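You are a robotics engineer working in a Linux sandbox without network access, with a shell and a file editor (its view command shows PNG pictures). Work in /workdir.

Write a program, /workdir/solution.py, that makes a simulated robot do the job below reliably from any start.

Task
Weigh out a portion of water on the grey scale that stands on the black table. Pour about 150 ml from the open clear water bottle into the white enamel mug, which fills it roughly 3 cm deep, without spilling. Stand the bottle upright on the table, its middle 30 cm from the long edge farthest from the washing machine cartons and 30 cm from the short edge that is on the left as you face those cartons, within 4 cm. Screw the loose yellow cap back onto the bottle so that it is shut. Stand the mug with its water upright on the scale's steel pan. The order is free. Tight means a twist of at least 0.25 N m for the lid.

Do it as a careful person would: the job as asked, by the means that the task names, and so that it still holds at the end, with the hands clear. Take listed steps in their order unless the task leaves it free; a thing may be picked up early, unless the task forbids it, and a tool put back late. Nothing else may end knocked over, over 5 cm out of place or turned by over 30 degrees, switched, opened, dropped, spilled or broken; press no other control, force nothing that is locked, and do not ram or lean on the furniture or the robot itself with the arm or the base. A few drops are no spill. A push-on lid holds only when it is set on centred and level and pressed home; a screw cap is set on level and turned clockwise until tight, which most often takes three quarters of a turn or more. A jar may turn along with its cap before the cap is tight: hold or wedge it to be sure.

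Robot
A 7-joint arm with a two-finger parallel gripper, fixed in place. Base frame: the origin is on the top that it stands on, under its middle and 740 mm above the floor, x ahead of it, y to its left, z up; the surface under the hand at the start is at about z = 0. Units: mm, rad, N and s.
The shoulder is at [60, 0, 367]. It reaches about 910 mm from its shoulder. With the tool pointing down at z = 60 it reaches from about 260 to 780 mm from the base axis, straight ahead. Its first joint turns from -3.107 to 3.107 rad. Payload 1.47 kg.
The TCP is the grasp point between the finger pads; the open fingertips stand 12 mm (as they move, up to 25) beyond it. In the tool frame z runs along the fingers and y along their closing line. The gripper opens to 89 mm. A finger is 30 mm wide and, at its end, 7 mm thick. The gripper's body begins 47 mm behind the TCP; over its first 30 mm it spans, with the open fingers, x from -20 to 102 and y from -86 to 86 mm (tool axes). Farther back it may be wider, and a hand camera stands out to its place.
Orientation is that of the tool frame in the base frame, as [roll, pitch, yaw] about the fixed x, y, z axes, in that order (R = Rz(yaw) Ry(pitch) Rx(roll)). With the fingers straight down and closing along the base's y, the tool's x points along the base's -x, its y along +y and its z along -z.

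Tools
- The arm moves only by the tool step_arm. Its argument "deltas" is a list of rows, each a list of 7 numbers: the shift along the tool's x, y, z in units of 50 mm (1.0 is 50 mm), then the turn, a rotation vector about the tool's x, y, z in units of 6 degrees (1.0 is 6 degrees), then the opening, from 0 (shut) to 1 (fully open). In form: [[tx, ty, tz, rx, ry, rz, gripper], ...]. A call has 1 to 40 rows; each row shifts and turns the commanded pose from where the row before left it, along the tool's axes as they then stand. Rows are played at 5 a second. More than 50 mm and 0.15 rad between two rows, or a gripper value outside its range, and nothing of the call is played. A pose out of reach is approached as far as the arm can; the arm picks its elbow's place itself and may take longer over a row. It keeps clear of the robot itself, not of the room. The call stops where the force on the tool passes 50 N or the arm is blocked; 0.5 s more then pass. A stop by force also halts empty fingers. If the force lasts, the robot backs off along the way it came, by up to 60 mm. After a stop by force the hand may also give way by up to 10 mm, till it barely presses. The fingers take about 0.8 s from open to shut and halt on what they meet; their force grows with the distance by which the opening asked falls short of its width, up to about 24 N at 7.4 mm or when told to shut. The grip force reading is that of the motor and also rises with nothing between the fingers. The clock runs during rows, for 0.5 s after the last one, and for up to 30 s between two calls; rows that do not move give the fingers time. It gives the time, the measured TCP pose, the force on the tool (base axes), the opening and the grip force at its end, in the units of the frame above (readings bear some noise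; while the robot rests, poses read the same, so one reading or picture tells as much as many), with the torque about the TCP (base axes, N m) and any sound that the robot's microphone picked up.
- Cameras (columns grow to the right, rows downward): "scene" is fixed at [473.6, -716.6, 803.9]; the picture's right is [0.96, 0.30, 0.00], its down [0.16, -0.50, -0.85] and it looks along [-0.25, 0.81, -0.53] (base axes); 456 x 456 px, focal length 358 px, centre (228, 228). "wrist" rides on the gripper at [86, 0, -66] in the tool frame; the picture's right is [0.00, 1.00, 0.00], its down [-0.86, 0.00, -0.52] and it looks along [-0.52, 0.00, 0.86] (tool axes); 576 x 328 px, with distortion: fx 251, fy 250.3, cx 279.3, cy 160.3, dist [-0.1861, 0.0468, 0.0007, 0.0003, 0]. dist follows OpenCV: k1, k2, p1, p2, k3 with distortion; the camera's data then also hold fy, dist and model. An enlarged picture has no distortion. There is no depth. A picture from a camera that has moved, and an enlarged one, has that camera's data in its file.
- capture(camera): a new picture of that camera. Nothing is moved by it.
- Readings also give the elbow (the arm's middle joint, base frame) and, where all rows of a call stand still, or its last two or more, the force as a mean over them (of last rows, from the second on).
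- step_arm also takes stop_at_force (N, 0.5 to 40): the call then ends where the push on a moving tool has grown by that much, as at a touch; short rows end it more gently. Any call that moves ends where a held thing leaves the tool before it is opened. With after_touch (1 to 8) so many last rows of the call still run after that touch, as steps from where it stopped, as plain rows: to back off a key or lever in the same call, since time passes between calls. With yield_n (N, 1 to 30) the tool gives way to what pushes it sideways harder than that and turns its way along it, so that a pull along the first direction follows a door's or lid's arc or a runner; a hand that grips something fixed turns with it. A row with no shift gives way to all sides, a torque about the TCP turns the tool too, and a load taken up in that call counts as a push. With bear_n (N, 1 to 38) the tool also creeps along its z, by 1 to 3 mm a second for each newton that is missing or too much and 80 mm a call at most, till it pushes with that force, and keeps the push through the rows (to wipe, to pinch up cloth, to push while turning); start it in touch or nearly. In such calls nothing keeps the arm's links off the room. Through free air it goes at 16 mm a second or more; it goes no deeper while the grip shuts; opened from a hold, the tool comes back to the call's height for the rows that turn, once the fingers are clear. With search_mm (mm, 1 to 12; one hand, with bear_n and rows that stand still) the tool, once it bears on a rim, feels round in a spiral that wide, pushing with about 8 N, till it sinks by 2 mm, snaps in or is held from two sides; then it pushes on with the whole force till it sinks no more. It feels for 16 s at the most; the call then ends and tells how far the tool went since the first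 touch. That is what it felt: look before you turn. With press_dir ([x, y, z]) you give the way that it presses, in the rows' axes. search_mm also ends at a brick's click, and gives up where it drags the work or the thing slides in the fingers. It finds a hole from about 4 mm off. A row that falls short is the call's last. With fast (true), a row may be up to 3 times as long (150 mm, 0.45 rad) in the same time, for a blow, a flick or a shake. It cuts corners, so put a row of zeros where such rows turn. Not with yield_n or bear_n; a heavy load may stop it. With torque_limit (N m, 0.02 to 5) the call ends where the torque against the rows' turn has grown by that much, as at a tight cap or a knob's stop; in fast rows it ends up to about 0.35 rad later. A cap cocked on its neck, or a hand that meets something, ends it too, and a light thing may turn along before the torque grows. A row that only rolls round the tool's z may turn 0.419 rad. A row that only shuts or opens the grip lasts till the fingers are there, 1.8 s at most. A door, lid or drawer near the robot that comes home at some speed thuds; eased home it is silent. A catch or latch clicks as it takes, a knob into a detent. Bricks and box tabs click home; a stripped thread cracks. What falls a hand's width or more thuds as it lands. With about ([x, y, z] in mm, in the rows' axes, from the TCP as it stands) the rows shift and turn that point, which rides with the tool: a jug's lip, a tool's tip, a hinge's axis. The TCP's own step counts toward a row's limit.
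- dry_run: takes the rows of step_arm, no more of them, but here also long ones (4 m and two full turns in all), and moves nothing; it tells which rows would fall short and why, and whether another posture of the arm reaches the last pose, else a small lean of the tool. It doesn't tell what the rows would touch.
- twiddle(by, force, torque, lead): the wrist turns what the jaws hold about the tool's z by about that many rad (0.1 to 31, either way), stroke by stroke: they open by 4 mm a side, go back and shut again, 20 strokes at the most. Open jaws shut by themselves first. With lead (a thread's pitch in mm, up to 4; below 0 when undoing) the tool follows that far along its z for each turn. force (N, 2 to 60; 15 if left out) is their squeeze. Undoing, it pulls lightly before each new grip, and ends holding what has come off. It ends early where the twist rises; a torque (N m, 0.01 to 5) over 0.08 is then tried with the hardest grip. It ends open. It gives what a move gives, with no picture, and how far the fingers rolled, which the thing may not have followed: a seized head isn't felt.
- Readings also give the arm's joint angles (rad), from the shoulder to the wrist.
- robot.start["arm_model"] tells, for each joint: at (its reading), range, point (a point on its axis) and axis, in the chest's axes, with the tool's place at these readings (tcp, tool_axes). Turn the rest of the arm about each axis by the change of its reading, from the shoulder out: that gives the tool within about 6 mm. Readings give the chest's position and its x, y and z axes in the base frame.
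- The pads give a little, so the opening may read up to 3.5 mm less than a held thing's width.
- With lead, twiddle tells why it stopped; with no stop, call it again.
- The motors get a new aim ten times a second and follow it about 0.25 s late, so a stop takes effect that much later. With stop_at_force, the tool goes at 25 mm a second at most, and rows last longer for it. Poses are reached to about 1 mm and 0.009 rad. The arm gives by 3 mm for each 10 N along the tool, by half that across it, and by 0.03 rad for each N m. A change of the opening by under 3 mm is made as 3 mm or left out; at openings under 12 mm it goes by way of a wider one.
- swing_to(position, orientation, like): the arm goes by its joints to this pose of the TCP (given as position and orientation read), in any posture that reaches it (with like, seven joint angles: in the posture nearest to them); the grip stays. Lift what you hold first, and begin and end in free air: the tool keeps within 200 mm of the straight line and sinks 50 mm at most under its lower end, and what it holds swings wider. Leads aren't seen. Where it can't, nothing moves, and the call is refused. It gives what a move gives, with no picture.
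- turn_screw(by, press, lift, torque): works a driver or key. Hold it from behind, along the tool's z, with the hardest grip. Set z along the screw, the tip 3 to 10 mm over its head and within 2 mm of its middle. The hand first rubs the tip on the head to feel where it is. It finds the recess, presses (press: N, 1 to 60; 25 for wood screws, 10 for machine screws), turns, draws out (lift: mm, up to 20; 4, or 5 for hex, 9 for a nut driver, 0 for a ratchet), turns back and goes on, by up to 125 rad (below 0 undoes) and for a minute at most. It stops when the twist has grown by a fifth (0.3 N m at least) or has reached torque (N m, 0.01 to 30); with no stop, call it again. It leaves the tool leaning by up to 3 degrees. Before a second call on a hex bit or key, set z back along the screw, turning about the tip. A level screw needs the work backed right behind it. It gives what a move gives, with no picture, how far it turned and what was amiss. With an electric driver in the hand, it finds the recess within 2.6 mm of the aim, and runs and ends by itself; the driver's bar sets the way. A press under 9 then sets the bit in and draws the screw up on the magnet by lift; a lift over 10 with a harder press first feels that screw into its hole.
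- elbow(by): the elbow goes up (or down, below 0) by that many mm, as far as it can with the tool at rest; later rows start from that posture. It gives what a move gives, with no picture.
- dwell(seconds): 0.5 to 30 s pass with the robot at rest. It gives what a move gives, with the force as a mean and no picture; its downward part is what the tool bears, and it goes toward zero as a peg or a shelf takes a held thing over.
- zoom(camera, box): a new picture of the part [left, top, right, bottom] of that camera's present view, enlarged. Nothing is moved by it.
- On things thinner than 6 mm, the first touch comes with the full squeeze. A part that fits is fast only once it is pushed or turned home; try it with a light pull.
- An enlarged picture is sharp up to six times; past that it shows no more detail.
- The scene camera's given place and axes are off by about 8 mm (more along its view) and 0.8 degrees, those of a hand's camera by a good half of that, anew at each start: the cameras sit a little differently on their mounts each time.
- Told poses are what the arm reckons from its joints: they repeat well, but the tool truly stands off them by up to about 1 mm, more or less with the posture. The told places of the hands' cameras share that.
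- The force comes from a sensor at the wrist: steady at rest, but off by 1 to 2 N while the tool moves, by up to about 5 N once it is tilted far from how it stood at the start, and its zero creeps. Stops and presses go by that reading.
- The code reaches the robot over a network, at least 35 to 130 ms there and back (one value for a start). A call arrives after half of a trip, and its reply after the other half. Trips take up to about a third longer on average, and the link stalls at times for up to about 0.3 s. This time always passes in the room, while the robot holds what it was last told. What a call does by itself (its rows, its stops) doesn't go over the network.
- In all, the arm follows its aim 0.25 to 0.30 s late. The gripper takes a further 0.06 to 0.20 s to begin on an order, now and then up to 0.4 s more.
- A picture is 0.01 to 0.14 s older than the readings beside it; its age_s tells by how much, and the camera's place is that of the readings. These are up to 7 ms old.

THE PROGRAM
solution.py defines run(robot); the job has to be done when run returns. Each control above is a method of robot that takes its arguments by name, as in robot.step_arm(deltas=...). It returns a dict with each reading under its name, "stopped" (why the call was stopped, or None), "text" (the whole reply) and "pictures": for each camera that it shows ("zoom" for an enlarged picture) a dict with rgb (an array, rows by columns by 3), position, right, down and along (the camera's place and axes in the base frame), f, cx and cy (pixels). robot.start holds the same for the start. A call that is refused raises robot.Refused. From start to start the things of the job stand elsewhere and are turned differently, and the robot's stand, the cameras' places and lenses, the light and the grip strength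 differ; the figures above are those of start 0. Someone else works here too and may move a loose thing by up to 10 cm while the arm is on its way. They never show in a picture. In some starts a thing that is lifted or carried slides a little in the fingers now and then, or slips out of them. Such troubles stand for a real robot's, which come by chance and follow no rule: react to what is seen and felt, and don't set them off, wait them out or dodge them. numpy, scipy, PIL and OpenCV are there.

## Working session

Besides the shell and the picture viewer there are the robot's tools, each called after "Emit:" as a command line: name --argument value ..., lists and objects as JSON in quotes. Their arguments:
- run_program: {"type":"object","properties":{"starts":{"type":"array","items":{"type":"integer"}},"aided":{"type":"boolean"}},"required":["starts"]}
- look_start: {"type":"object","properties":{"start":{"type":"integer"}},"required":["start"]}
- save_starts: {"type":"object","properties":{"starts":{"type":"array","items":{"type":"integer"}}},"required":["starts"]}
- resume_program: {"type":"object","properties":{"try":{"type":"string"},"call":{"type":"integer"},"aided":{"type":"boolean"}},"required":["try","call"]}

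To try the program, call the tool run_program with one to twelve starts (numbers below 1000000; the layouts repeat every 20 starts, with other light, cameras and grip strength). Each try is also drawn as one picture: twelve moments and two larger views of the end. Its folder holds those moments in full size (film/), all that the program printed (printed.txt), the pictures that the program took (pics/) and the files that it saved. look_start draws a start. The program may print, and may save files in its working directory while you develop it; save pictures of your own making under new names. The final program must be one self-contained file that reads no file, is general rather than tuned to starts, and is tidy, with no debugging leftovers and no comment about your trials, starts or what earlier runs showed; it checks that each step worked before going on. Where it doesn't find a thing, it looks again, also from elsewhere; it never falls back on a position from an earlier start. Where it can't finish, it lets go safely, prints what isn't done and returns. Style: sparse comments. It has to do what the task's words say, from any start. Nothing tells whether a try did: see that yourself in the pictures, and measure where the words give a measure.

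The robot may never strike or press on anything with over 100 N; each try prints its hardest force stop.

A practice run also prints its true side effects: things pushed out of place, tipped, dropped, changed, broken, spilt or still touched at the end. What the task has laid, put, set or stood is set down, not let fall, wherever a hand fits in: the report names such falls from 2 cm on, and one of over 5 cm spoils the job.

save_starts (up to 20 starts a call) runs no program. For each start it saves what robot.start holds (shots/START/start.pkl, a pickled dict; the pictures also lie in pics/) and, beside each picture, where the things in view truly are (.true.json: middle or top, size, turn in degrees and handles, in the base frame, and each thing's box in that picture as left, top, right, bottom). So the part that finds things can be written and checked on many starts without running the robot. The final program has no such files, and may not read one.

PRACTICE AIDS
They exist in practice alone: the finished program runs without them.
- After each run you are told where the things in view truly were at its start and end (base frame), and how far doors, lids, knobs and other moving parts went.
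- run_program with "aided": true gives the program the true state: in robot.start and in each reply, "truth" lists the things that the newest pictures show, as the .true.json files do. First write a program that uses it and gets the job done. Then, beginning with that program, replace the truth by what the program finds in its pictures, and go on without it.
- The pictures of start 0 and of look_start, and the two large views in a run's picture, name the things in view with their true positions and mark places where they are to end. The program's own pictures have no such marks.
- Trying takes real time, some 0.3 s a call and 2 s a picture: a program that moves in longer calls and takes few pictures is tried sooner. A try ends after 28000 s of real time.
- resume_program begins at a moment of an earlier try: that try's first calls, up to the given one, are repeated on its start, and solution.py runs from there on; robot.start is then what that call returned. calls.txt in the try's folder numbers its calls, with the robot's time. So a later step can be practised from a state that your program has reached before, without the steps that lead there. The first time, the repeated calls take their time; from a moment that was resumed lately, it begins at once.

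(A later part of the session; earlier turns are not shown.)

```bash
cd /workdir && cat src/30_view.py src/31_find.py src/35_eyes.py
```

```text
# ---------------------------------------------------------------- pictures

CAMERA = np.array([86.4, 0.0, -66.0])
CAMERA_AXES = np.array([[0, -0.8562, -0.5167], [1, 0, 0], [0, -0.5167, 0.8562]])


class View:
    """A picture of the wrist camera. mount is the correction of its told place: shift, turn and focal length."""

    def __init__(self, picture, mount, width=FULL_OPEN):
        self.rgb = np.asarray(picture["rgb"], np.float32)
        self.told = np.array(picture["position"], float)
        self.told_axes = Rotation.from_matrix(np.array([picture[k] for k in ("right", "down", "along")]).T).as_matrix()
        self.focal = np.array([picture["f"], picture.get("fy") or picture["f"]], float)
        self.centre = np.array([picture["cx"], picture["cy"]], float)
        self.dist = np.zeros(5) if picture.get("dist") is None else np.array(picture["dist"], float)
        self.mount = mount
        self.width = width

    @property
    def position(self):
        return self.told + self.told_axes @ self.mount[:3]

    @property
    def axes(self):
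        return self.told_axes @ rot(self.mount[3:6])

    def project(self, points):
        d = (points - self.position) @ self.axes
        depth = np.where(d[..., 2] > 0.3 * norm(d), d[..., 2], np.nan)
        x, y = d[..., 0] / depth, d[..., 1] / depth
        k1, k2, p1, p2, k3 = self.dist
        r2 = x * x + y * y
        k = 1 + r2 * (k1 + r2 * (k2 + r2 * k3))
        bent = np.stack([x * k + 2 * p1 * x * y + p2 * (r2 + 2 * x * x), y * k + p1 * (r2 + 2 * y * y) + 2 * p2 * x * y], -1)
        return bent * self.focal * (1 + self.mount[6]) + self.centre

    def hidden(self, points):
        """Which points lie behind the hand."""
        d = (points - self.position) @ self.axes @ CAMERA_AXES.T
        eye = CAMERA + CAMERA_AXES @ self.mount[:3]
        slack = 3 if self.mount.any() else 9
        tip = 25 - 13 * (self.width / FULL_OPEN) ** 2.5 + slack
        hidden = np.zeros(points.shape[:-1], bool)
        for x in (15 + slack, 5, -5, -15 - slack):
            t = (x - eye[0]) / np.minimum(d[..., 0], -1e-6)
            y, z = np.abs(eye[1] + t * d[..., 1]) - self.width / 2, eye[2] + t * d[..., 2]
            hidden |= (t < 1) & (z < tip) & ((y > -slack) | (z < slack - 44)) & (y < 8 + slack + 0.45 * (tip - z))
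        return hidden

    def sample(self, image, points):
        """The image's values at these points of the room; nan where they can't be seen."""
        uv = self.project(points)
        seen = np.all((uv >= 1) & (uv <= np.array(image.shape[1::-1]) - 2), -1) & ~self.hidden(points)
        uv = np.where(seen[..., None], uv, 0).astype(np.float32).reshape(-1, points.shape[-2], 2)
        values = cv2.remap(image, uv, None, cv2.INTER_LINEAR).reshape(seen.shape + image.shape[2:])
        values[~seen] = np.nan
        return values


class Map:
    """A level grid of points."""

    def __init__(self, centre, half, step):
        self.step = step
        ticks = np.arange(-round(half / step), round(half / step) + 1) * step
        self.xy = np.asarray(centre, float)[:2] + np.stack(np.meshgrid(ticks, ticks), -1)

    def layers(self, views, channel, z):
        points = at_height(self.xy, z)
        return np.array([view.sample(channel(view.rgb), points) for view in views])

    def read(self, layer, xy):
        uv = ((xy - self.xy[0, 0]) / self.step).astype(np.float32).reshape(-1, xy.shape[-2], 2)
        return cv2.remap(layer, uv, None, cv2.INTER_LINEAR, borderValue=np.nan).reshape(xy.shape[:-1])


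def quantile(values, share=0.5, least=1):
    """Along the first axis, leaving out what wasn't seen."""
    values = np.sort(values, 0)
    count = np.isfinite(values).sum(0)
    place = np.maximum(count - 1, 0) * share
    low, high = (np.take_along_axis(values, k.astype(int)[None], 0)[0] for k in (np.floor(place), np.ceil(place)))
    return np.where(count >= least, low + (high - low) * (place % 1), np.nan).astype(np.float32)


def lightness(rgb):
    return np.log(rgb[..., 0] + rgb[..., 1] + 16)


def yellowness(rgb):
    r, g, b = np.moveaxis(rgb, -1, 0)
    return 3 * (np.minimum(r, 1.3 * g) - b) / (r + b + 24)


# ---------------------------------------------------------------- finding things

def greenness(rgb):
    r, g, b = np.moveaxis(rgb, -1, 0)
    return np.maximum(g - np.maximum(r, b) - 20, 0) / 60


def table_tone(rgb):
    return lightness(rgb) - 2 * np.log((rgb[..., 2] + 8) / (rgb[..., 1] + 8))


def whiteness(rgb):
    return 1.3 * np.log(rgb[..., :2].min(-1) + 80)


def blur(layer, sigma):
    return cv2.GaussianBlur(np.nan_to_num(layer).astype(np.float32), (0, 0), sigma)


def directions(layers):
    slope = np.stack(np.gradient(layers, axis=(2, 1)), -1)
    return slope / (norm(slope)[..., None] + 0.12)


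def correlate(field, kernel):
    return cv2.filter2D(np.float32(field), -1, np.float32(kernel), borderType=cv2.BORDER_CONSTANT)


def slopes(area, views, channel, z):
    """The direction in which the channel rises, as far as the views agree on it at that height."""
    slope = directions(area.layers(views, channel, z))
    return blur(np.nansum(slope, 0) / (np.isfinite(slope).sum(0) + 0.7), 1.0)


def edge(a, b):
    """Points from a to b, with the normal that points to the left."""
    a, b = np.array(a, float), np.array(b, float)
    points = np.linspace(a, b, int(norm(b - a) / 4))
    return np.hstack([points, np.tile(unit([a[1] - b[1], b[0] - a[0]]), (len(points), 1))])


def match(area, parts, yaws, allowed=True):
    """The pose (x, y, yaw) at which outlines agree best with their fields of slopes, and the agreement."""
    best = -np.inf, None
    for yaw in yaws:
        R, total = rot_z(yaw)[:2, :2], 0
        for field, outline in parts:
            cell = np.round(outline[:, :2] @ R.T / area.step).astype(int)
            reach = np.abs(cell).max()
            kernel = np.zeros((2 * reach + 1, 2 * reach + 1, field.shape[2]), np.float32)
            weight = outline[:, 2:] @ R.T if field.shape[2] == 2 else outline[:, 2:]
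            np.add.at(kernel, (cell[:, 1] + reach, cell[:, 0] + reach), weight)
            total = total + sum(correlate(field[..., k], kernel[..., k]) for k in range(field.shape[2]))
        total = np.where(allowed, total, -np.inf)
        if total.max() > best[0]:
            best = total.max(), np.r_[area.xy.reshape(-1, 2)[total.argmax()], yaw]
    return best[1], best[0] / sum(len(outline) for _, outline in parts)


def to_base(pose, xy):
    return pose[:2] + np.asarray(xy, float) @ rot_z(pose[2])[:2, :2].T


def to_local(pose, xy):
    return (np.asarray(xy, float)[..., :2] - pose[:2]) @ rot_z(pose[2])[:2, :2]


def on_table(table, xy, inset=0.0):
    return np.all(np.abs(to_local(table, xy)) < TABLE / 2 - inset, -1)


def find_table(views):
    """The table's pose: its y points away from the cartons, so its x points to the left as one faces them."""
    area = Map((150, 0), 1350, 7)
    x, y = TABLE / 2
    corners = [(x, y), (x, -y), (-x, -y), (-x, y)]
    outline = np.vstack([edge(corners[k - 1], corners[k]) for k in range(4)])
    parts = [(slopes(area, views, table_tone, 0), outline)]
    table, _ = match(area, parts, np.radians(np.arange(0, 180, 1.5)), norm(area.xy) < 750)
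    table, score = match(area, parts, table[2] + np.radians(np.arange(-1.2, 1.3, 0.3)), norm(area.xy - table[:2]) < 40)
    brown = []
    for side in (-1, 1):
        points = at_height(to_base(table, np.stack(grid(np.arange(-600, 601, 30), side * np.arange(850, 1051, 50)), -1)), 0)
        seen = quantile(np.array([view.sample(yellowness(view.rgb), points) for view in views]))
        brown.append(np.sum(seen > 0.3) / (np.isfinite(seen).sum() + 10))
    if score < 0.08 or abs(brown[0] - brown[1]) < 0.25:
        return None
    return table + [0, 0, np.pi * (brown[1] > brown[0])]


def find_scale(views, table):
    """The pose of the pan's middle; its y points toward the display."""
    pan = np.vstack([edge((157, -110), (157, 110)), edge((150, 120), (-150, 120)), edge((-157, 110), (-157, -110))])
    apron = np.vstack([edge((-157, -120), (-157, -198)), edge((-155, -200), (155, -200)), edge((157, -198), (157, -120))])
    text = np.stack([np.linspace(-30, 30, 15), np.full(15, DISPLAY_Y), np.full(15, 10)], -1)
    scale = np.r_[table[:2], 0]
    for half, step, yaws in ((800, 7, np.arange(0, 360, 3)), (300, 3, np.arange(-3, 3.1, 0.75))):
        area = Map(scale, half, step)
        green = blur(np.minimum(quantile(area.layers(views, greenness, DISPLAY_Z), 1), 1), 20 / step)
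        parts = [(slopes(area, views, lightness, PAN_Z), pan), (slopes(area, views, lightness, 48), apron),
                 (green[..., None], text)]
        scale, score = match(area, parts, scale[2] + np.radians(yaws), on_table(table, area.xy))
    return scale if score > 0.12 else None


def find_clutter(views, table, known):
    """Prisms over the coloured things on the table that are no part of the job."""
    area = Map(table, 740, 5)
    warm = quantile(area.layers(views, yellowness, 45)) > 0.2
    warm &= on_table(table, area.xy, 15) & np.all([norm(area.xy - xy) > 75 for xy in known], 0)
    warm = cv2.morphologyEx(np.uint8(warm), cv2.MORPH_OPEN, np.ones((3, 3)))
    count, labels = cv2.connectedComponents(cv2.dilate(warm, np.ones((9, 9))))
    shapes = []
    for k in range(1, count):
        if warm[labels == k].sum() > 40:
            centre, size, angle = cv2.minAreaRect(np.float32(area.xy[labels == k]))
            shapes.append(prism(centre, 0, 125, np.array(size) / 2, 12, np.radians(angle)))
    return shapes


class Round:
    """A kind of round thing. Its channel falls at its radius, from low to high above what it stands on."""

    def __init__(self, name, channel, radius, low, high, hole=None):
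        self.name, self.channel, self.radius, self.low, self.high, self.hole = name, channel, radius, low, high, hole
        self.z = (low + high) / 2

    def candidates(self, views, area, allowed, base=0.0, slack=0.0):
        """Likely places with their scores, best first."""
        offset = Map((0, 0), self.radius + 8, area.step).xy
        r = norm(offset) + 1e-6
        band = np.exp(-((r - self.radius) / 2.5) ** 2)
        weight = band / band.sum()
        if self.hole:
            inner = np.exp(-((r - self.hole) / 2.0) ** 2)
            weight = 0.6 * weight - 0.4 * inner / inner.sum()
        inward = -offset / r[..., None]
        sectors = [(weight * np.maximum(inward @ way, 0) ** 4)[..., None] * inward * 16 / 3 for way in heading(circle(6))]
        reach = np.ones((2 * round(slack / area.step) + 1,) * 2)
        total, count = 0, 0
        for view in views:
            slope = directions(area.layers([view], self.channel, base + self.z))[0]
            seen = correlate(np.isfinite(slope[..., 0]), np.abs(weight))
            slope = np.nan_to_num(slope)
            parts = [correlate(slope[..., 0], k[..., 0]) + correlate(slope[..., 1], k[..., 1]) for k in sectors]
            score = np.sort(parts, 0)[:4].mean(0)
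            total, count = total + cv2.dilate(score, reach) + 0.1 * score, count + seen ** 3
        score = np.where(allowed, total / (count + 0.4), 0)
        found = []
        while len(found) < 4 and score.max() > 0.06:
            xy = area.xy.reshape(-1, 2)[score.argmax()]
            around = at_height(xy + (self.radius + 8) * heading(circle(24)), base + self.z)
            if not quantile(np.ravel([view.sample(yellowness(view.rgb), around) for view in views])) > 0.35:
                found.append((xy, score.max()))
            score[norm(area.xy - xy) < 45] = 0
        return found

    def fit(self, view, centre, axes=np.eye(3), share=0.5):
        """The middle of the outline near this point, in the plane of the first two axes; None if it isn't there."""
        image = cv2.GaussianBlur(self.channel(view.rgb), (0, 0), 1.0)
        ways = heading(circle(90))
        out = ways @ axes[:, :2].T
        radius, pixel = self.radius, norm(view.position - centre) / view.focal[0]
        for span, gate in ((5.0, 1.2), (2.5, 0.6), (1.5, 0.45)):
            span, gate = span + pixel, gate * max(1, self.radius / 25) + 0.2 * pixel
            near = np.sum(out * (view.position - centre - radius * out), 1) > 0
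            rim = centre + np.where(near, -1, 1)[:, None] * (self.high - self.low) / 2 * axes[:, 2]
            steps = np.arange(-span, span + 0.01, 0.1) + radius
            profile = view.sample(image, rim[:, None] + out[:, None] * steps[:, None])
            fall = np.nan_to_num(profile[:, :-8] - profile[:, 8:], nan=-1)
            edge_at = steps[4:-4][fall.argmax(1)]
            usable = (fall.max(1) > 0.04) & np.isfinite(profile).all(1)
            if usable.mean() < share:
                return None
            terms = np.hstack([ways, np.ones((90, 1))])[usable]
            solution = least_squares(lambda x: np.r_[terms @ x - edge_at[usable], 0.5 * (x[2] - self.radius)],
                                     [0, 0, radius], loss="cauchy", f_scale=gate / 2).x
            agreeing = np.sum(np.abs(terms @ solution - edge_at[usable]) < gate) / 90
            centre, radius = centre + axes[:, :2] @ solution[:2], solution[2]
        self.last = radius, agreeing
        return centre if agreeing >= share and abs(radius - self.radius) < 0.08 * self.radius + 0.5 * pixel else None


CAP = Round("cap", yellowness, CAP_R - 0.7, 0, CAP_H - 1)
RING = Round("bottle", yellowness, CAP_R - 0.5, RING_Z - 2, RING_Z + 2, hole=12)
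MUG = Round("mug", whiteness, MUG_R - 1.5, MUG_H - 1, MUG_H - 1)


def find_handle(view, xy, ground):
    """The direction of the mug's handle: a bright bar with darker flanks."""
    angles = circle(120)
    along, across = heading(angles)[:, None, None], heading(angles + np.pi / 2)[:, None, None]
    places = xy + along * np.arange(50, 69, 3)[:, None] + across * np.array([0, 13, -13])[:, None, None]
    bar, left, right = np.moveaxis(view.sample(whiteness(view.rgb), at_height(places, ground + 68)), 1, 0)
    score = np.nan_to_num(bar - np.fmax(left, right)).mean(1)
    score = score + np.roll(score, 1) + np.roll(score, -1)
    return angles[score.argmax()] if score.max() > 0.3 else None


class Eyes:
    """Takes pictures with the wrist camera, and learns from them how the camera really sits on the hand."""

    def __init__(self, arm):
        self.arm = arm
        self.mount = np.zeros(7)
        self.sightings = []
        self.stays = []

    def view(self):
        return View(self.arm.robot.capture(camera="wrist")["pictures"]["wrist"], self.mount, self.arm.width)

    def enlarged(self, view, points):
        uv = view.project(points)
        if not np.isfinite(uv).all():
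            return view
        size = np.array(view.rgb.shape[1::-1])
        half = size / 2 * np.clip(np.max(np.ptp(uv, axis=0) / size), 1 / 6, 1)
        middle = np.clip((uv.min(0) + uv.max(0)) / 2, half, size - half)
        box = np.round(np.r_[middle - half, middle + half]).astype(int).tolist()
        return View(self.arm.robot.zoom(camera="wrist", box=box)["pictures"]["zoom"], self.mount, self.arm.width)

    def locate(self, kind, guess, ground=0.0, reach=130.0, view=None):
        """The place of that thing within reach of the guess, or None."""
        view = view or self.view()
        area = Map(guess, reach + kind.radius + 12, 1.5)
        for xy, score in kind.candidates([view], area, norm(area.xy - guess) < reach, ground)[:2]:
            near = self.enlarged(view, at_height(xy + (1.3 * kind.radius + 8) * heading(circle(8)), ground + kind.z))
            centre = kind.fit(near, at_height(xy, ground + kind.z))
            log('locate', kind.name, guess, xy, round(score, 2), centre, getattr(kind, 'last', None))  #dev
            if centre is not None:
                return self.sighted(kind, near, centre) if not ground else centre[:2]
        return None

    def sighted(self, kind, view, centre):
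        """Adds a sighting to the thing's present stay, or begins a new stay if the thing has moved."""
        stay = max((k for k, (other, _) in enumerate(self.stays) if other is kind), default=None)
        if stay is None or norm(self.stays[stay][1] - centre[:2]) > (22 if len(self.sightings) < 12 else 5):
            stay = len(self.stays)
            self.stays.append((kind, centre[:2]))
        ray = (centre - view.position) @ view.axes
        self.sightings.append((view.told, view.told_axes, ray / ray[2] * [1 + self.mount[6], 1 + self.mount[6], 1], kind.z, stay))
        self.calibrate()
        return self.stays[stay][1]

    def forget(self, kind):
        self.stays = [(None if other is kind else other, xy) for other, xy in self.stays]

    def calibrate(self):
        told, axes, rays, z, stay = (np.array(column) for column in zip(*self.sightings))
        error = 0.3 + (told[:, 2] - z) / 700

        def misses(x):
            eye = told + axes @ x[:3]
            way = turn(axes @ rot(x[3:6]), rays / [1 + x[6], 1 + x[6], 1])
            hit = eye + way * ((z - eye[:, 2]) / way[:, 2])[:, None]
            miss = (hit[:, :2] - x[7:].reshape(-1, 2)[stay]) / error[:, None]
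            return np.r_[(miss / (1 + miss ** 2 / 4) ** 0.25).ravel(), x[:7] / [4, 4, 6, 0.008, 0.008, 0.008, 0.002]]
        x = least_squares(misses, np.r_[self.mount, np.ravel([xy for _, xy in self.stays])], x_scale="jac").x
        self.mount[:] = x[:7]
        self.stays = [(kind, xy) for (kind, _), xy in zip(self.stays, x[7:].reshape(-1, 2))]
        log('  mount', x[:3], np.degrees(x[3:6]), round(x[6], 4), 'miss', misses(x)[-9:-7] * error[-1], x[7:].reshape(-1, 2)[stay[-1]])  #dev

    def display(self, scale):
        """The number that the scale shows, or None."""
        def face(x, z):
            x, z = np.broadcast_arrays(x, z)
            return at_height(to_base(scale, np.stack([x, np.full(x.shape, DISPLAY_Y)], -1)), DISPLAY_Z + z)
        view = self.view()
        x, z = np.meshgrid(np.arange(-100, 100, 1.0), np.arange(55, -55, -1.0))
        lit = np.nan_to_num(view.sample(greenness(view.rgb), face(x, z))) > 0.6
        if lit.sum() < 50:
            return None
        x, z = np.median(x[lit]), np.median(z[lit])
        view = self.enlarged(view, face(x + np.array([-65, 65, 65, -65]), z + np.array([-28, -28, 28, 28])))
        text = view.sample(view.rgb, face(*np.meshgrid(x + np.arange(-62, 62, 0.4), z + np.arange(26, -26, -0.4))))
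        keep('text', text)  #dev
        return read_number(np.nan_to_num(text))


def read_number(rgb):
    return None
```

```bash
cd /workdir && cat src/40_plan.py
```

```text
# ---------------------------------------------------------------- the room and the plans

SAFE_Z = 265.0
PINCH_Z = 82.0
GRIP_Z = 115.0
GRIP_LEAN = np.radians(80)
GRIP_WIDTH = 64.0
STAND_OFF = 35.0
CARRY_Z = 252.0
MAX_TILT = np.radians(100)
DETOURS = [(0, 0), (95, 0), (0, -110), (0, 110), (95, 110), (95, -110)]
PROFILE = np.array([(28, 34), (56, 34), (84, 34), (112, 34), (138, 32), (163, 25), (184, 18), (204, 17)], float)
HELD_BOTTLE = np.c_[at_height((0, 0), PROFILE[:, 0] - GRIP_Z) @ hand(0, GRIP_LEAN), PROFILE[:, 1]]
HELD_MUG = np.array([(x, 41 + y, z, 28) for x in (-17, 17) for y in (-17, 17) for z in (22, 64)] +
                    [(0, 101, 40, 22), (35, 90, 40, 22), (-35, 90, 40, 22), (55, 66, 40, 22), (-55, 66, 40, 22)], float)
TURN_Z = 229.0
STROKE = np.radians(150)


class Room:
    """What is known of the room: poses of the table and the scale, places of the loose things."""

    def __init__(self, table, scale):
        self.table, self.scale = table, scale
        self.place = {}
        self.clutter = []
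        self.handle = 0.0
        self.pan_z = PAN_Z

    @property
    def mark(self):
        return to_base(self.table, TABLE / 2 - GOAL_INSET)

    @property
    def goal(self):
        """The mark, or a spot close by if something stands too near it."""
        spots = Map(self.mark, 24, 3).xy.reshape(-1, 2)
        spots = spots[norm(spots - self.mark) <= 24]
        room = distance(at_height(spots, 50), self.shapes(RING) + OWN_STAND) - BOTTLE_R
        return spots[np.argmax(np.minimum(room, 20) - 0.2 * norm(spots - self.mark))]

    def on_pan(self, xy, inset=0.0):
        return np.all(np.abs(to_local(self.scale, xy)) < PAN / 2 - inset, -1)

    def ground(self, xy):
        return self.pan_z if self.on_pan(xy) else 0.0

    def fixtures(self):
        def part(pose, y, z0, z1, half, radius=0.0):
            return prism(to_base(pose, (0, y)), z0, z1, half, radius, pose[2])
        return [part(self.scale, 20, 0, PAN_Z, (160, 140)), part(self.scale, -160, 0, 82, (160, 42)),
                part(self.scale, 142, 0, 330, (0, 0), 18), part(self.scale, 142, 312, 428, (88, 26)),
                part(self.table, -1350, -740, 700, (2000, 510))] + self.clutter

    def shapes(self, *without):
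        shapes = self.fixtures()
        for kind, xy in self.place.items():
            z = self.ground(xy)
            if kind in without:
                continue
            if kind is RING:
                shapes += [prism(xy, z, z + top, radius=r) for top, r in ((150, 34), (180, 27), (220, 18))]
            elif kind is MUG:
                shapes += [prism(xy, z, z + MUG_H, radius=MUG_R), prism(xy + 60 * heading(self.handle), z, z + 72, radius=16)]
            else:
                shapes.append(prism(xy, z, z + CAP_H, radius=CAP_R))
        return shapes


def pour_poses(mug, yaw, side, tilts):
    """Poses that tip the held bottle from upright; from 50 degrees on its lip hangs over the mug's rim point."""
    axis = at_height(heading(yaw), 0) * side[:, None]
    toward = np.cross(axis, UP)[:, None]
    late = np.maximum(tilts, np.radians(50))
    c, s = np.cos(late), np.sin(late)
    reach = BOTTLE_H - GRIP_Z
    out = 12 + reach * s + 12 * c
    height = np.maximum(29 + 12 * s - reach * c, 23 - MUG_H + GRIP_Z * c + BOTTLE_R * s)
    early = 1 - np.minimum(tilts / late, 1)
    out = out + (128 - out) * early
    height = height + (CARRY_Z - PAN_Z - MUG_H - height) * early + 14 * np.sin(np.pi * early)
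    points = mug - toward * out[:, None] + UP * height[:, None]
    return points, rot(axis[:, None] * tilts[:, None]) @ hand(yaw, GRIP_LEAN)[:, None]


def yaw_of(R):
    """The yaw of hand() for a tool whose closing line is level."""
    return np.arctan2(R[..., 0, 1], -R[..., 1, 1])


class Options:
    """A batch of ways to go on: the posture that each has reached, its margin, and whatever describes it."""

    def __init__(self, kin, **columns):
        self.kin, self.columns = kin, columns

    def __getattr__(self, name):
        if name not in self.columns:
        return self.columns[name]

    def __len__(self):
        return len(self.q)

    def take(self, index, **more):
        return Options(self.kin, **{**{name: column[index] for name, column in self.columns.items()}, **more})

    def add(self, **columns):
        return Options(self.kin, **{**self.columns, **columns})

    def times(self, **choices):
        """Each option with each of the choices."""
        old, new = grid(np.arange(len(self)), np.arange(len(next(iter(choices.values())))))
        return self.take(old, **{name: np.asarray(column)[new] for name, column in choices.items()})

    def follow(self, path, space, stay=False):
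        q, margin = self.kin.follow(self.q, path, space, self.margin)
        return self.add(q=self.q if stay else q, margin=margin).take(margin > 0)

    def best(self, count):
        return self.take(np.argsort(self.cost - np.minimum(self.margin, 22))[:count])

    def merged(self, other):
        return Options(self.kin, **{name: np.concatenate([column, other.columns[name]])
                                    for name, column in self.columns.items()})


class Planner:
    def __init__(self, arm, room):
        self.arm, self.kin, self.room = arm, arm.kin, room

    def here(self):
        return Options(self.kin, q=self.arm.q[None], margin=np.array([40.0]), cost=np.zeros(1))

    def starts(self, p, R, space, tries, cost=0.0, **columns):
        """Postures at these poses, to be reached through free air."""
        q, index = self.kin.postures(p, R, tries)
        margin = np.minimum(self.kin.clearance(q, space) - 8, 150 * (self.kin.slack(q) - 0.1))
        cost = np.broadcast_to(cost, len(p))[index] + 0.8 * norm(q - self.arm.q) + 4 * np.abs(q[:, 2])
        columns = {name: column[index] for name, column in columns.items()}
        return Options(self.kin, q=q, first=q, margin=margin, cost=cost, **columns).take(margin > 0)

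    def carries(self, options, p0, R0, p1, spin, space, then=lambda options: options):
        """Carries each option from p0 to p1, with detours if the direct ways are tight."""
        options, found = options.add(p0=p0, R0=R0, p1=p1, spin=spin), None
        for number, (rise, bulge) in enumerate(DETOURS):
            tried = options.add(detour=np.full(len(options), number), cost=options.cost + 2 * np.abs(spin) + 4 * bool(number))
            tried = then(tried.follow(arc(p0, p1, R0, spin, 26, rise, bulge), space))
            found = tried if found is None else found.merged(tried)
            if np.sum(found.margin > 15) > 2:
                break
        return found

    def views(self, kind, xy, leans, gaps):
        """Postures from which the camera sees that place."""
        target = at_height(xy, self.room.ground(xy) + kind.z)
        yaw, lean, gap = grid(circle(12), np.radians(leans), gaps)
        R = hand(yaw, lean)
        p = target - R[..., 2] * ((max(SAFE_Z, target[2] + 50) + gap - target[2]) / np.cos(lean))[:, None]
        eye = p + turn(R, CAMERA)
        sight = eye[:, None] + (target - eye)[:, None] * np.linspace(0, 0.8, 14)[:, None]
        free = distance(sight, self.room.shapes(kind) + OWN_STAND).min(1) > 0.8 * kind.radius
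        slant = norm((eye - target)[:, :2]) / (eye - target)[:, 2]
        return self.starts(p[free], R[free], Space(self.room.shapes()), 4, (14 * slant + gap / 30)[free],
                           yaw=yaw[free], lean=lean[free], gap=gap[free])

    def bottle_grips(self, xy, lift_to):
        space, around = Space(self.room.shapes()), Space(self.room.shapes(RING))
        yaw = circle(24)
        back = xy - STAND_OFF * heading(yaw)
        o = self.starts(at_height(back, SAFE_Z), hand(yaw, GRIP_LEAN), space, 10, yaw=yaw, back=back)
        o = o.follow(line(at_height(o.back, SAFE_Z), at_height(o.back, GRIP_Z), hand(o.yaw, GRIP_LEAN), 5), around)
        o = o.follow(line(at_height(o.back, GRIP_Z), at_height(xy, GRIP_Z), hand(o.yaw, GRIP_LEAN), 2), around)
        held = np.tile(at_height(xy, GRIP_Z), (len(o), 1))
        o = o.follow(line(held, at_height(xy, lift_to), hand(o.yaw, GRIP_LEAN), 4), Space(around.shapes, GRIP_WIDTH))
        return o.take(distinct(o, 60))

    def holding(self):
        return Space(self.room.shapes(RING), GRIP_WIDTH, HELD_BOTTLE)

    def pours(self, o, p0):
        """From holding the bottle upright at p0 with the options' yaw, on to pouring."""
        xy = self.room.place[MUG]
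        mug = at_height(xy, self.room.pan_z + MUG_H)
        tilts = np.linspace(0, MAX_TILT, 14)
        yaw, side = grid(circle(18), [-1.0, 1.0])
        poses = pour_poses(mug, yaw, side, tilts)
        handle = prism(xy + 60 * heading(self.room.handle), 0, mug[2] - 10, radius=14)
        tipping = Space(self.room.shapes(RING, MUG) + [handle], GRIP_WIDTH, HELD_BOTTLE - [0, 0, 0, 6])
        able = self.starts(poses[0][:, -2], poses[1][:, -2], tipping, 6, number=np.arange(len(yaw)))
        number = np.unique(able.number)
        o = o.times(number=number, pour_yaw=yaw[number], side=side[number])
        return self.carries(o, np.tile(p0, (len(o), 1)), hand(o.yaw, GRIP_LEAN), poses[0][o.number, 0],
                            wrap(o.pour_yaw - o.yaw), self.holding(),
                            lambda o: o.follow(pick(poses, o.number), tipping, stay=True))

    def peeks(self, points, facing):
        """Ways to hold the upright bottle so that the camera sees these points past it, from about that side."""
        p0, R0 = self.arm.aim
        steps = np.arange(-240, 241, 40)
        dx, dy, z, spin = grid(steps, steps, CARRY_Z + np.arange(0, 201, 40), np.radians(np.arange(-90, 91, 15)))
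        p, R = at_height(p0[:2] + np.c_[dx, dy], z), hand(yaw_of(R0) + spin, GRIP_LEAN)
        sight = (points - p[:, None]) @ R - CAMERA
        seen = unit(sight) @ CAMERA_AXES
        good = np.all((np.abs(seen[..., 0]) < 1.1 * seen[..., 2]) & (np.abs(seen[..., 1]) < 0.57 * seen[..., 2]), 1)
        eye = p + turn(R, CAMERA) - points.mean(0)
        good &= (unit(eye) @ facing > 0.62) & (norm(eye) > 130) & (norm(eye) < 480)
        index = np.flatnonzero(good)
        for ball in self.holding().tool[len(HAND_SPHERES):]:
            aside = norm(np.cross(unit(sight[index]), ball[:3] - CAMERA))
            index = index[np.all(aside > ball[3] + 4, 1)]
        cost = (norm(p - p0) / 25 + 4 * np.abs(spin) + 12 * (1 - unit(eye) @ facing) + norm(eye) / 100)[index]
        index, cost = index[np.argsort(cost)[:600]], np.sort(cost)[:600]
        o = self.here().times(p1=p[index], spin=spin[index], cost=cost)
        o = o.add(p0=np.tile(p0, (len(o), 1)), R0=np.tile(R0, (len(o), 1, 1)), detour=np.zeros(len(o), int))
        return o.follow(arc(o.p0, o.p1, o.R0, o.spin, 14), self.holding())

    def set_downs(self, o, p0, yaw0, spots, height):
        """From holding the bottle upright at p0, on to standing it at one of the spots and leaving it."""
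        around = Space(self.room.shapes(RING))
        number, yaw = grid(np.arange(len(spots)), circle(24))
        able = np.unique(self.starts(at_height(spots[number], GRIP_Z), hand(yaw, GRIP_LEAN), around, 6,
                                     number=np.arange(len(yaw))).number)
        o = o.add(from_p=p0, from_yaw=yaw0).times(spot=spots[number[able]], down_yaw=yaw[able], rank=number[able])

        def leave(o):
            for a, za, b, zb, count in ((0, height, 0, GRIP_Z, 4), (0, GRIP_Z, 1, GRIP_Z, 2), (1, GRIP_Z, 1, SAFE_Z, 4)):
                back = STAND_OFF * heading(o.down_yaw)
                o = o.follow(line(at_height(o.spot - a * back, za), at_height(o.spot - b * back, zb),
                                  hand(o.down_yaw, GRIP_LEAN), count), around)
            return o
        return self.carries(o.add(cost=o.cost + o.rank / 4), o.from_p, hand(o.from_yaw, GRIP_LEAN), at_height(o.spot, height),
                            wrap(o.down_yaw - o.from_yaw), self.holding(), leave)

    def mug_moves(self, target):
        xy, shapes = self.room.place[MUG], self.room.shapes(MUG)
        low, high = self.room.ground(xy) + PINCH_Z, PAN_Z + PINCH_Z + 38
        aside = np.radians([0, 20, -20, 40, -40, 65, -65])
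        yaw = self.room.handle + np.pi / 2 + aside
        wall = xy + pinch_offset(yaw)
        o = self.starts(at_height(wall, SAFE_Z), hand(yaw), Space(self.room.shapes()), 24, 5 * np.abs(aside), yaw=yaw, wall=wall)
        o = o.follow(line(at_height(o.wall, SAFE_Z), at_height(o.wall, low), hand(o.yaw), 5), Space(shapes, 44))
        o = o.follow(line(at_height(o.wall, low), at_height(o.wall, high), hand(o.yaw), 4), Space(shapes, 8))
        o = o.take(distinct(o, 50)).times(spin=np.radians(np.arange(-165, 181, 15)))
        end = target + pinch_offset(o.yaw + o.spin)
        o = o.add(cost=o.cost + 3 * np.abs(wrap(self.room.handle + o.spin - azimuth(target))))

        def leave(o):
            rest, R = at_height(o.p1, PAN_Z + PINCH_Z - 10), hand(o.yaw + o.spin)
            return o.follow(join(line(o.p1, rest, R, 2), line(rest, at_height(rest, SAFE_Z + 20), R, 3)), Space(shapes, 44))
        return self.carries(o, at_height(o.wall, high), hand(o.yaw), at_height(end, high), o.spin,
                            Space(shapes, 8, HELD_MUG), leave)

    def turns(self, spots, shapes):
        """Postures over a bottle at these spots, from which the hand can come down and turn its cap."""
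        number, yaw = grid(np.arange(len(spots)), circle(12))
        o = self.starts(at_height(spots[number], SAFE_Z + 10), hand(yaw), Space(shapes, 50), 6,
                        yaw=yaw, spot=spots[number], number=number)
        top, low = at_height(o.spot, SAFE_Z + 10), at_height(o.spot, TURN_Z - 6)
        o = o.follow(join(line(top, low, hand(o.yaw), 2), spin_on_the_spot(low, hand(o.yaw), -STROKE, 12)), Space(shapes, 50))
        return o.take(np.abs(o.first[:, 4]) < 1.0)

    def capping_spots(self):
        """Where to stand the bottle for capping: its goal if the hand can turn the cap there, and free spots near it."""
        shapes = self.room.shapes(RING)
        spots = Map(self.room.table, 700, 50).xy.reshape(-1, 2)
        reach = norm(spots - SHOULDER)
        spots = spots[on_table(self.room.table, spots, 90) & (reach > 310) & (reach < 620) & (spots[:, 0] > 0) &
                      (distance(at_height(spots, 5), shapes + OWN_STAND) > 85)]
        spots = np.vstack([self.room.goal, spots[np.argsort(norm(spots - self.room.goal))[:60:2]]])
        o = self.turns(spots, shapes)
        able = np.unique(o.number[o.margin > 12])
        return spots[able[able == 0]], spots[able[able > 0]]

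    def cap_moves(self):
        """Ways to take the cap, if need be with leaning fingers."""
        xy, shapes = self.room.place[CAP], self.room.shapes(CAP)
        yaw, lean = grid(circle(24), np.radians([0, 20, -20, 35, -35]))
        low = cap_grip(xy, self.room.ground(xy), yaw, lean)
        o = self.starts(at_height(low, SAFE_Z), hand(yaw, lean), Space(self.room.shapes()), 6, 22 * np.abs(lean) + 6 * (lean != 0),
                        yaw=yaw, lean=lean, low=low)
        return o.follow(line(at_height(o.low, SAFE_Z), o.low, hand(o.yaw, o.lean), 7), Space(shapes, 60))

    def cap_settings(self, lean, offset):
        """Postures over the bottle for the held cap, whose middle is at offset in tool axes."""
        yaw = circle(24)
        low = at_height(self.room.place[RING], BOTTLE_H - 3) - turn(hand(yaw, lean), offset)
        space = Space(self.room.shapes(RING), 50)
        o = self.starts(low + 45 * UP, hand(yaw, lean), space, 8, yaw=yaw, low=low)
        o = o.follow(line(o.low + 45 * UP, o.low, hand(o.yaw, lean), 2), space)
        if lean == 0:
            o = o.follow(spin_on_the_spot(o.low, hand(o.yaw), -STROKE, 12), space)
        return o.add(cost=o.cost + 4 * np.abs(o.first[:, 4]))

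    def deliveries(self, lift):
        """Ways to take the shut bottle by its cap and stand it at its goal."""
        xy, shapes = self.room.place[RING], self.room.shapes(RING)
        found = None
        for lean in np.radians([0, -25, 25, -45, 45]):
            yaw = circle(18)
            low = at_height(xy, BOTTLE_H - 4) - 14 * hand(yaw, lean)[..., 2]
            load = np.c_[(at_height((0, 0), PROFILE[:, 0] - BOTTLE_H + 4) @ hand(0, lean)) + [0, 0, 14], PROFILE[:, 1]]
            o = self.starts(low + 55 * UP, hand(yaw, lean), Space(shapes, 60), 5, 4 * abs(lean),
                            yaw=yaw, low=low, lean=np.full(len(yaw), lean))
            o = o.follow(line(o.low + 55 * UP, o.low, hand(o.yaw, lean), 2), Space(shapes, 60))
            o = o.follow(line(o.low, o.low + lift * UP, hand(o.yaw, lean), 3), Space(shapes, 32))
            o = o.take(distinct(o, 24)).times(spin=np.radians(np.arange(-120, 121, 20)))
            end = at_height(self.room.goal, BOTTLE_H - 4 + lift) - 14 * hand(o.yaw + o.spin, lean)[..., 2]

            def leave(o):
                rest, R = o.p1 - lift * UP, hand(o.yaw + o.spin, o.lean)
                return o.follow(join(line(o.p1, rest, R, 3), line(rest, rest + 50 * UP, R, 2)), Space(shapes, 60))
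            o = self.carries(o, o.low + lift * UP, hand(o.yaw, lean), end, o.spin, Space(shapes, 32, load), leave)
            found = o if found is None else found.merged(o)
        return found


def pinch_offset(yaw):
    """From the mug's middle to where the fingers pinch its wall."""
    return (MUG_R - 2) * heading(yaw + np.pi / 2)


def cap_grip(xy, ground, yaw, lean):
    """The TCP's place at which the lowest part of the pads holds the cap just above the ground."""
    tip = np.stack([-8 * np.sign(lean), 0 * lean, np.full(np.shape(lean), 24.5)], -1)
    return at_height(xy, ground + 1.8 + 7 * np.abs(np.sin(lean))) - turn(hand(yaw, lean), tip)


def distinct(options, count):
    """The best of the options, leaving out those whose posture is nearly that of a better one."""
    chosen = []
    for i in np.argsort(options.cost - np.minimum(options.margin, 22)):
        if len(chosen) < count and all(np.abs(options.q[i] - options.q[j]).max() > 0.22 for j in chosen):
            chosen.append(i)
    return np.array(chosen, int)
```

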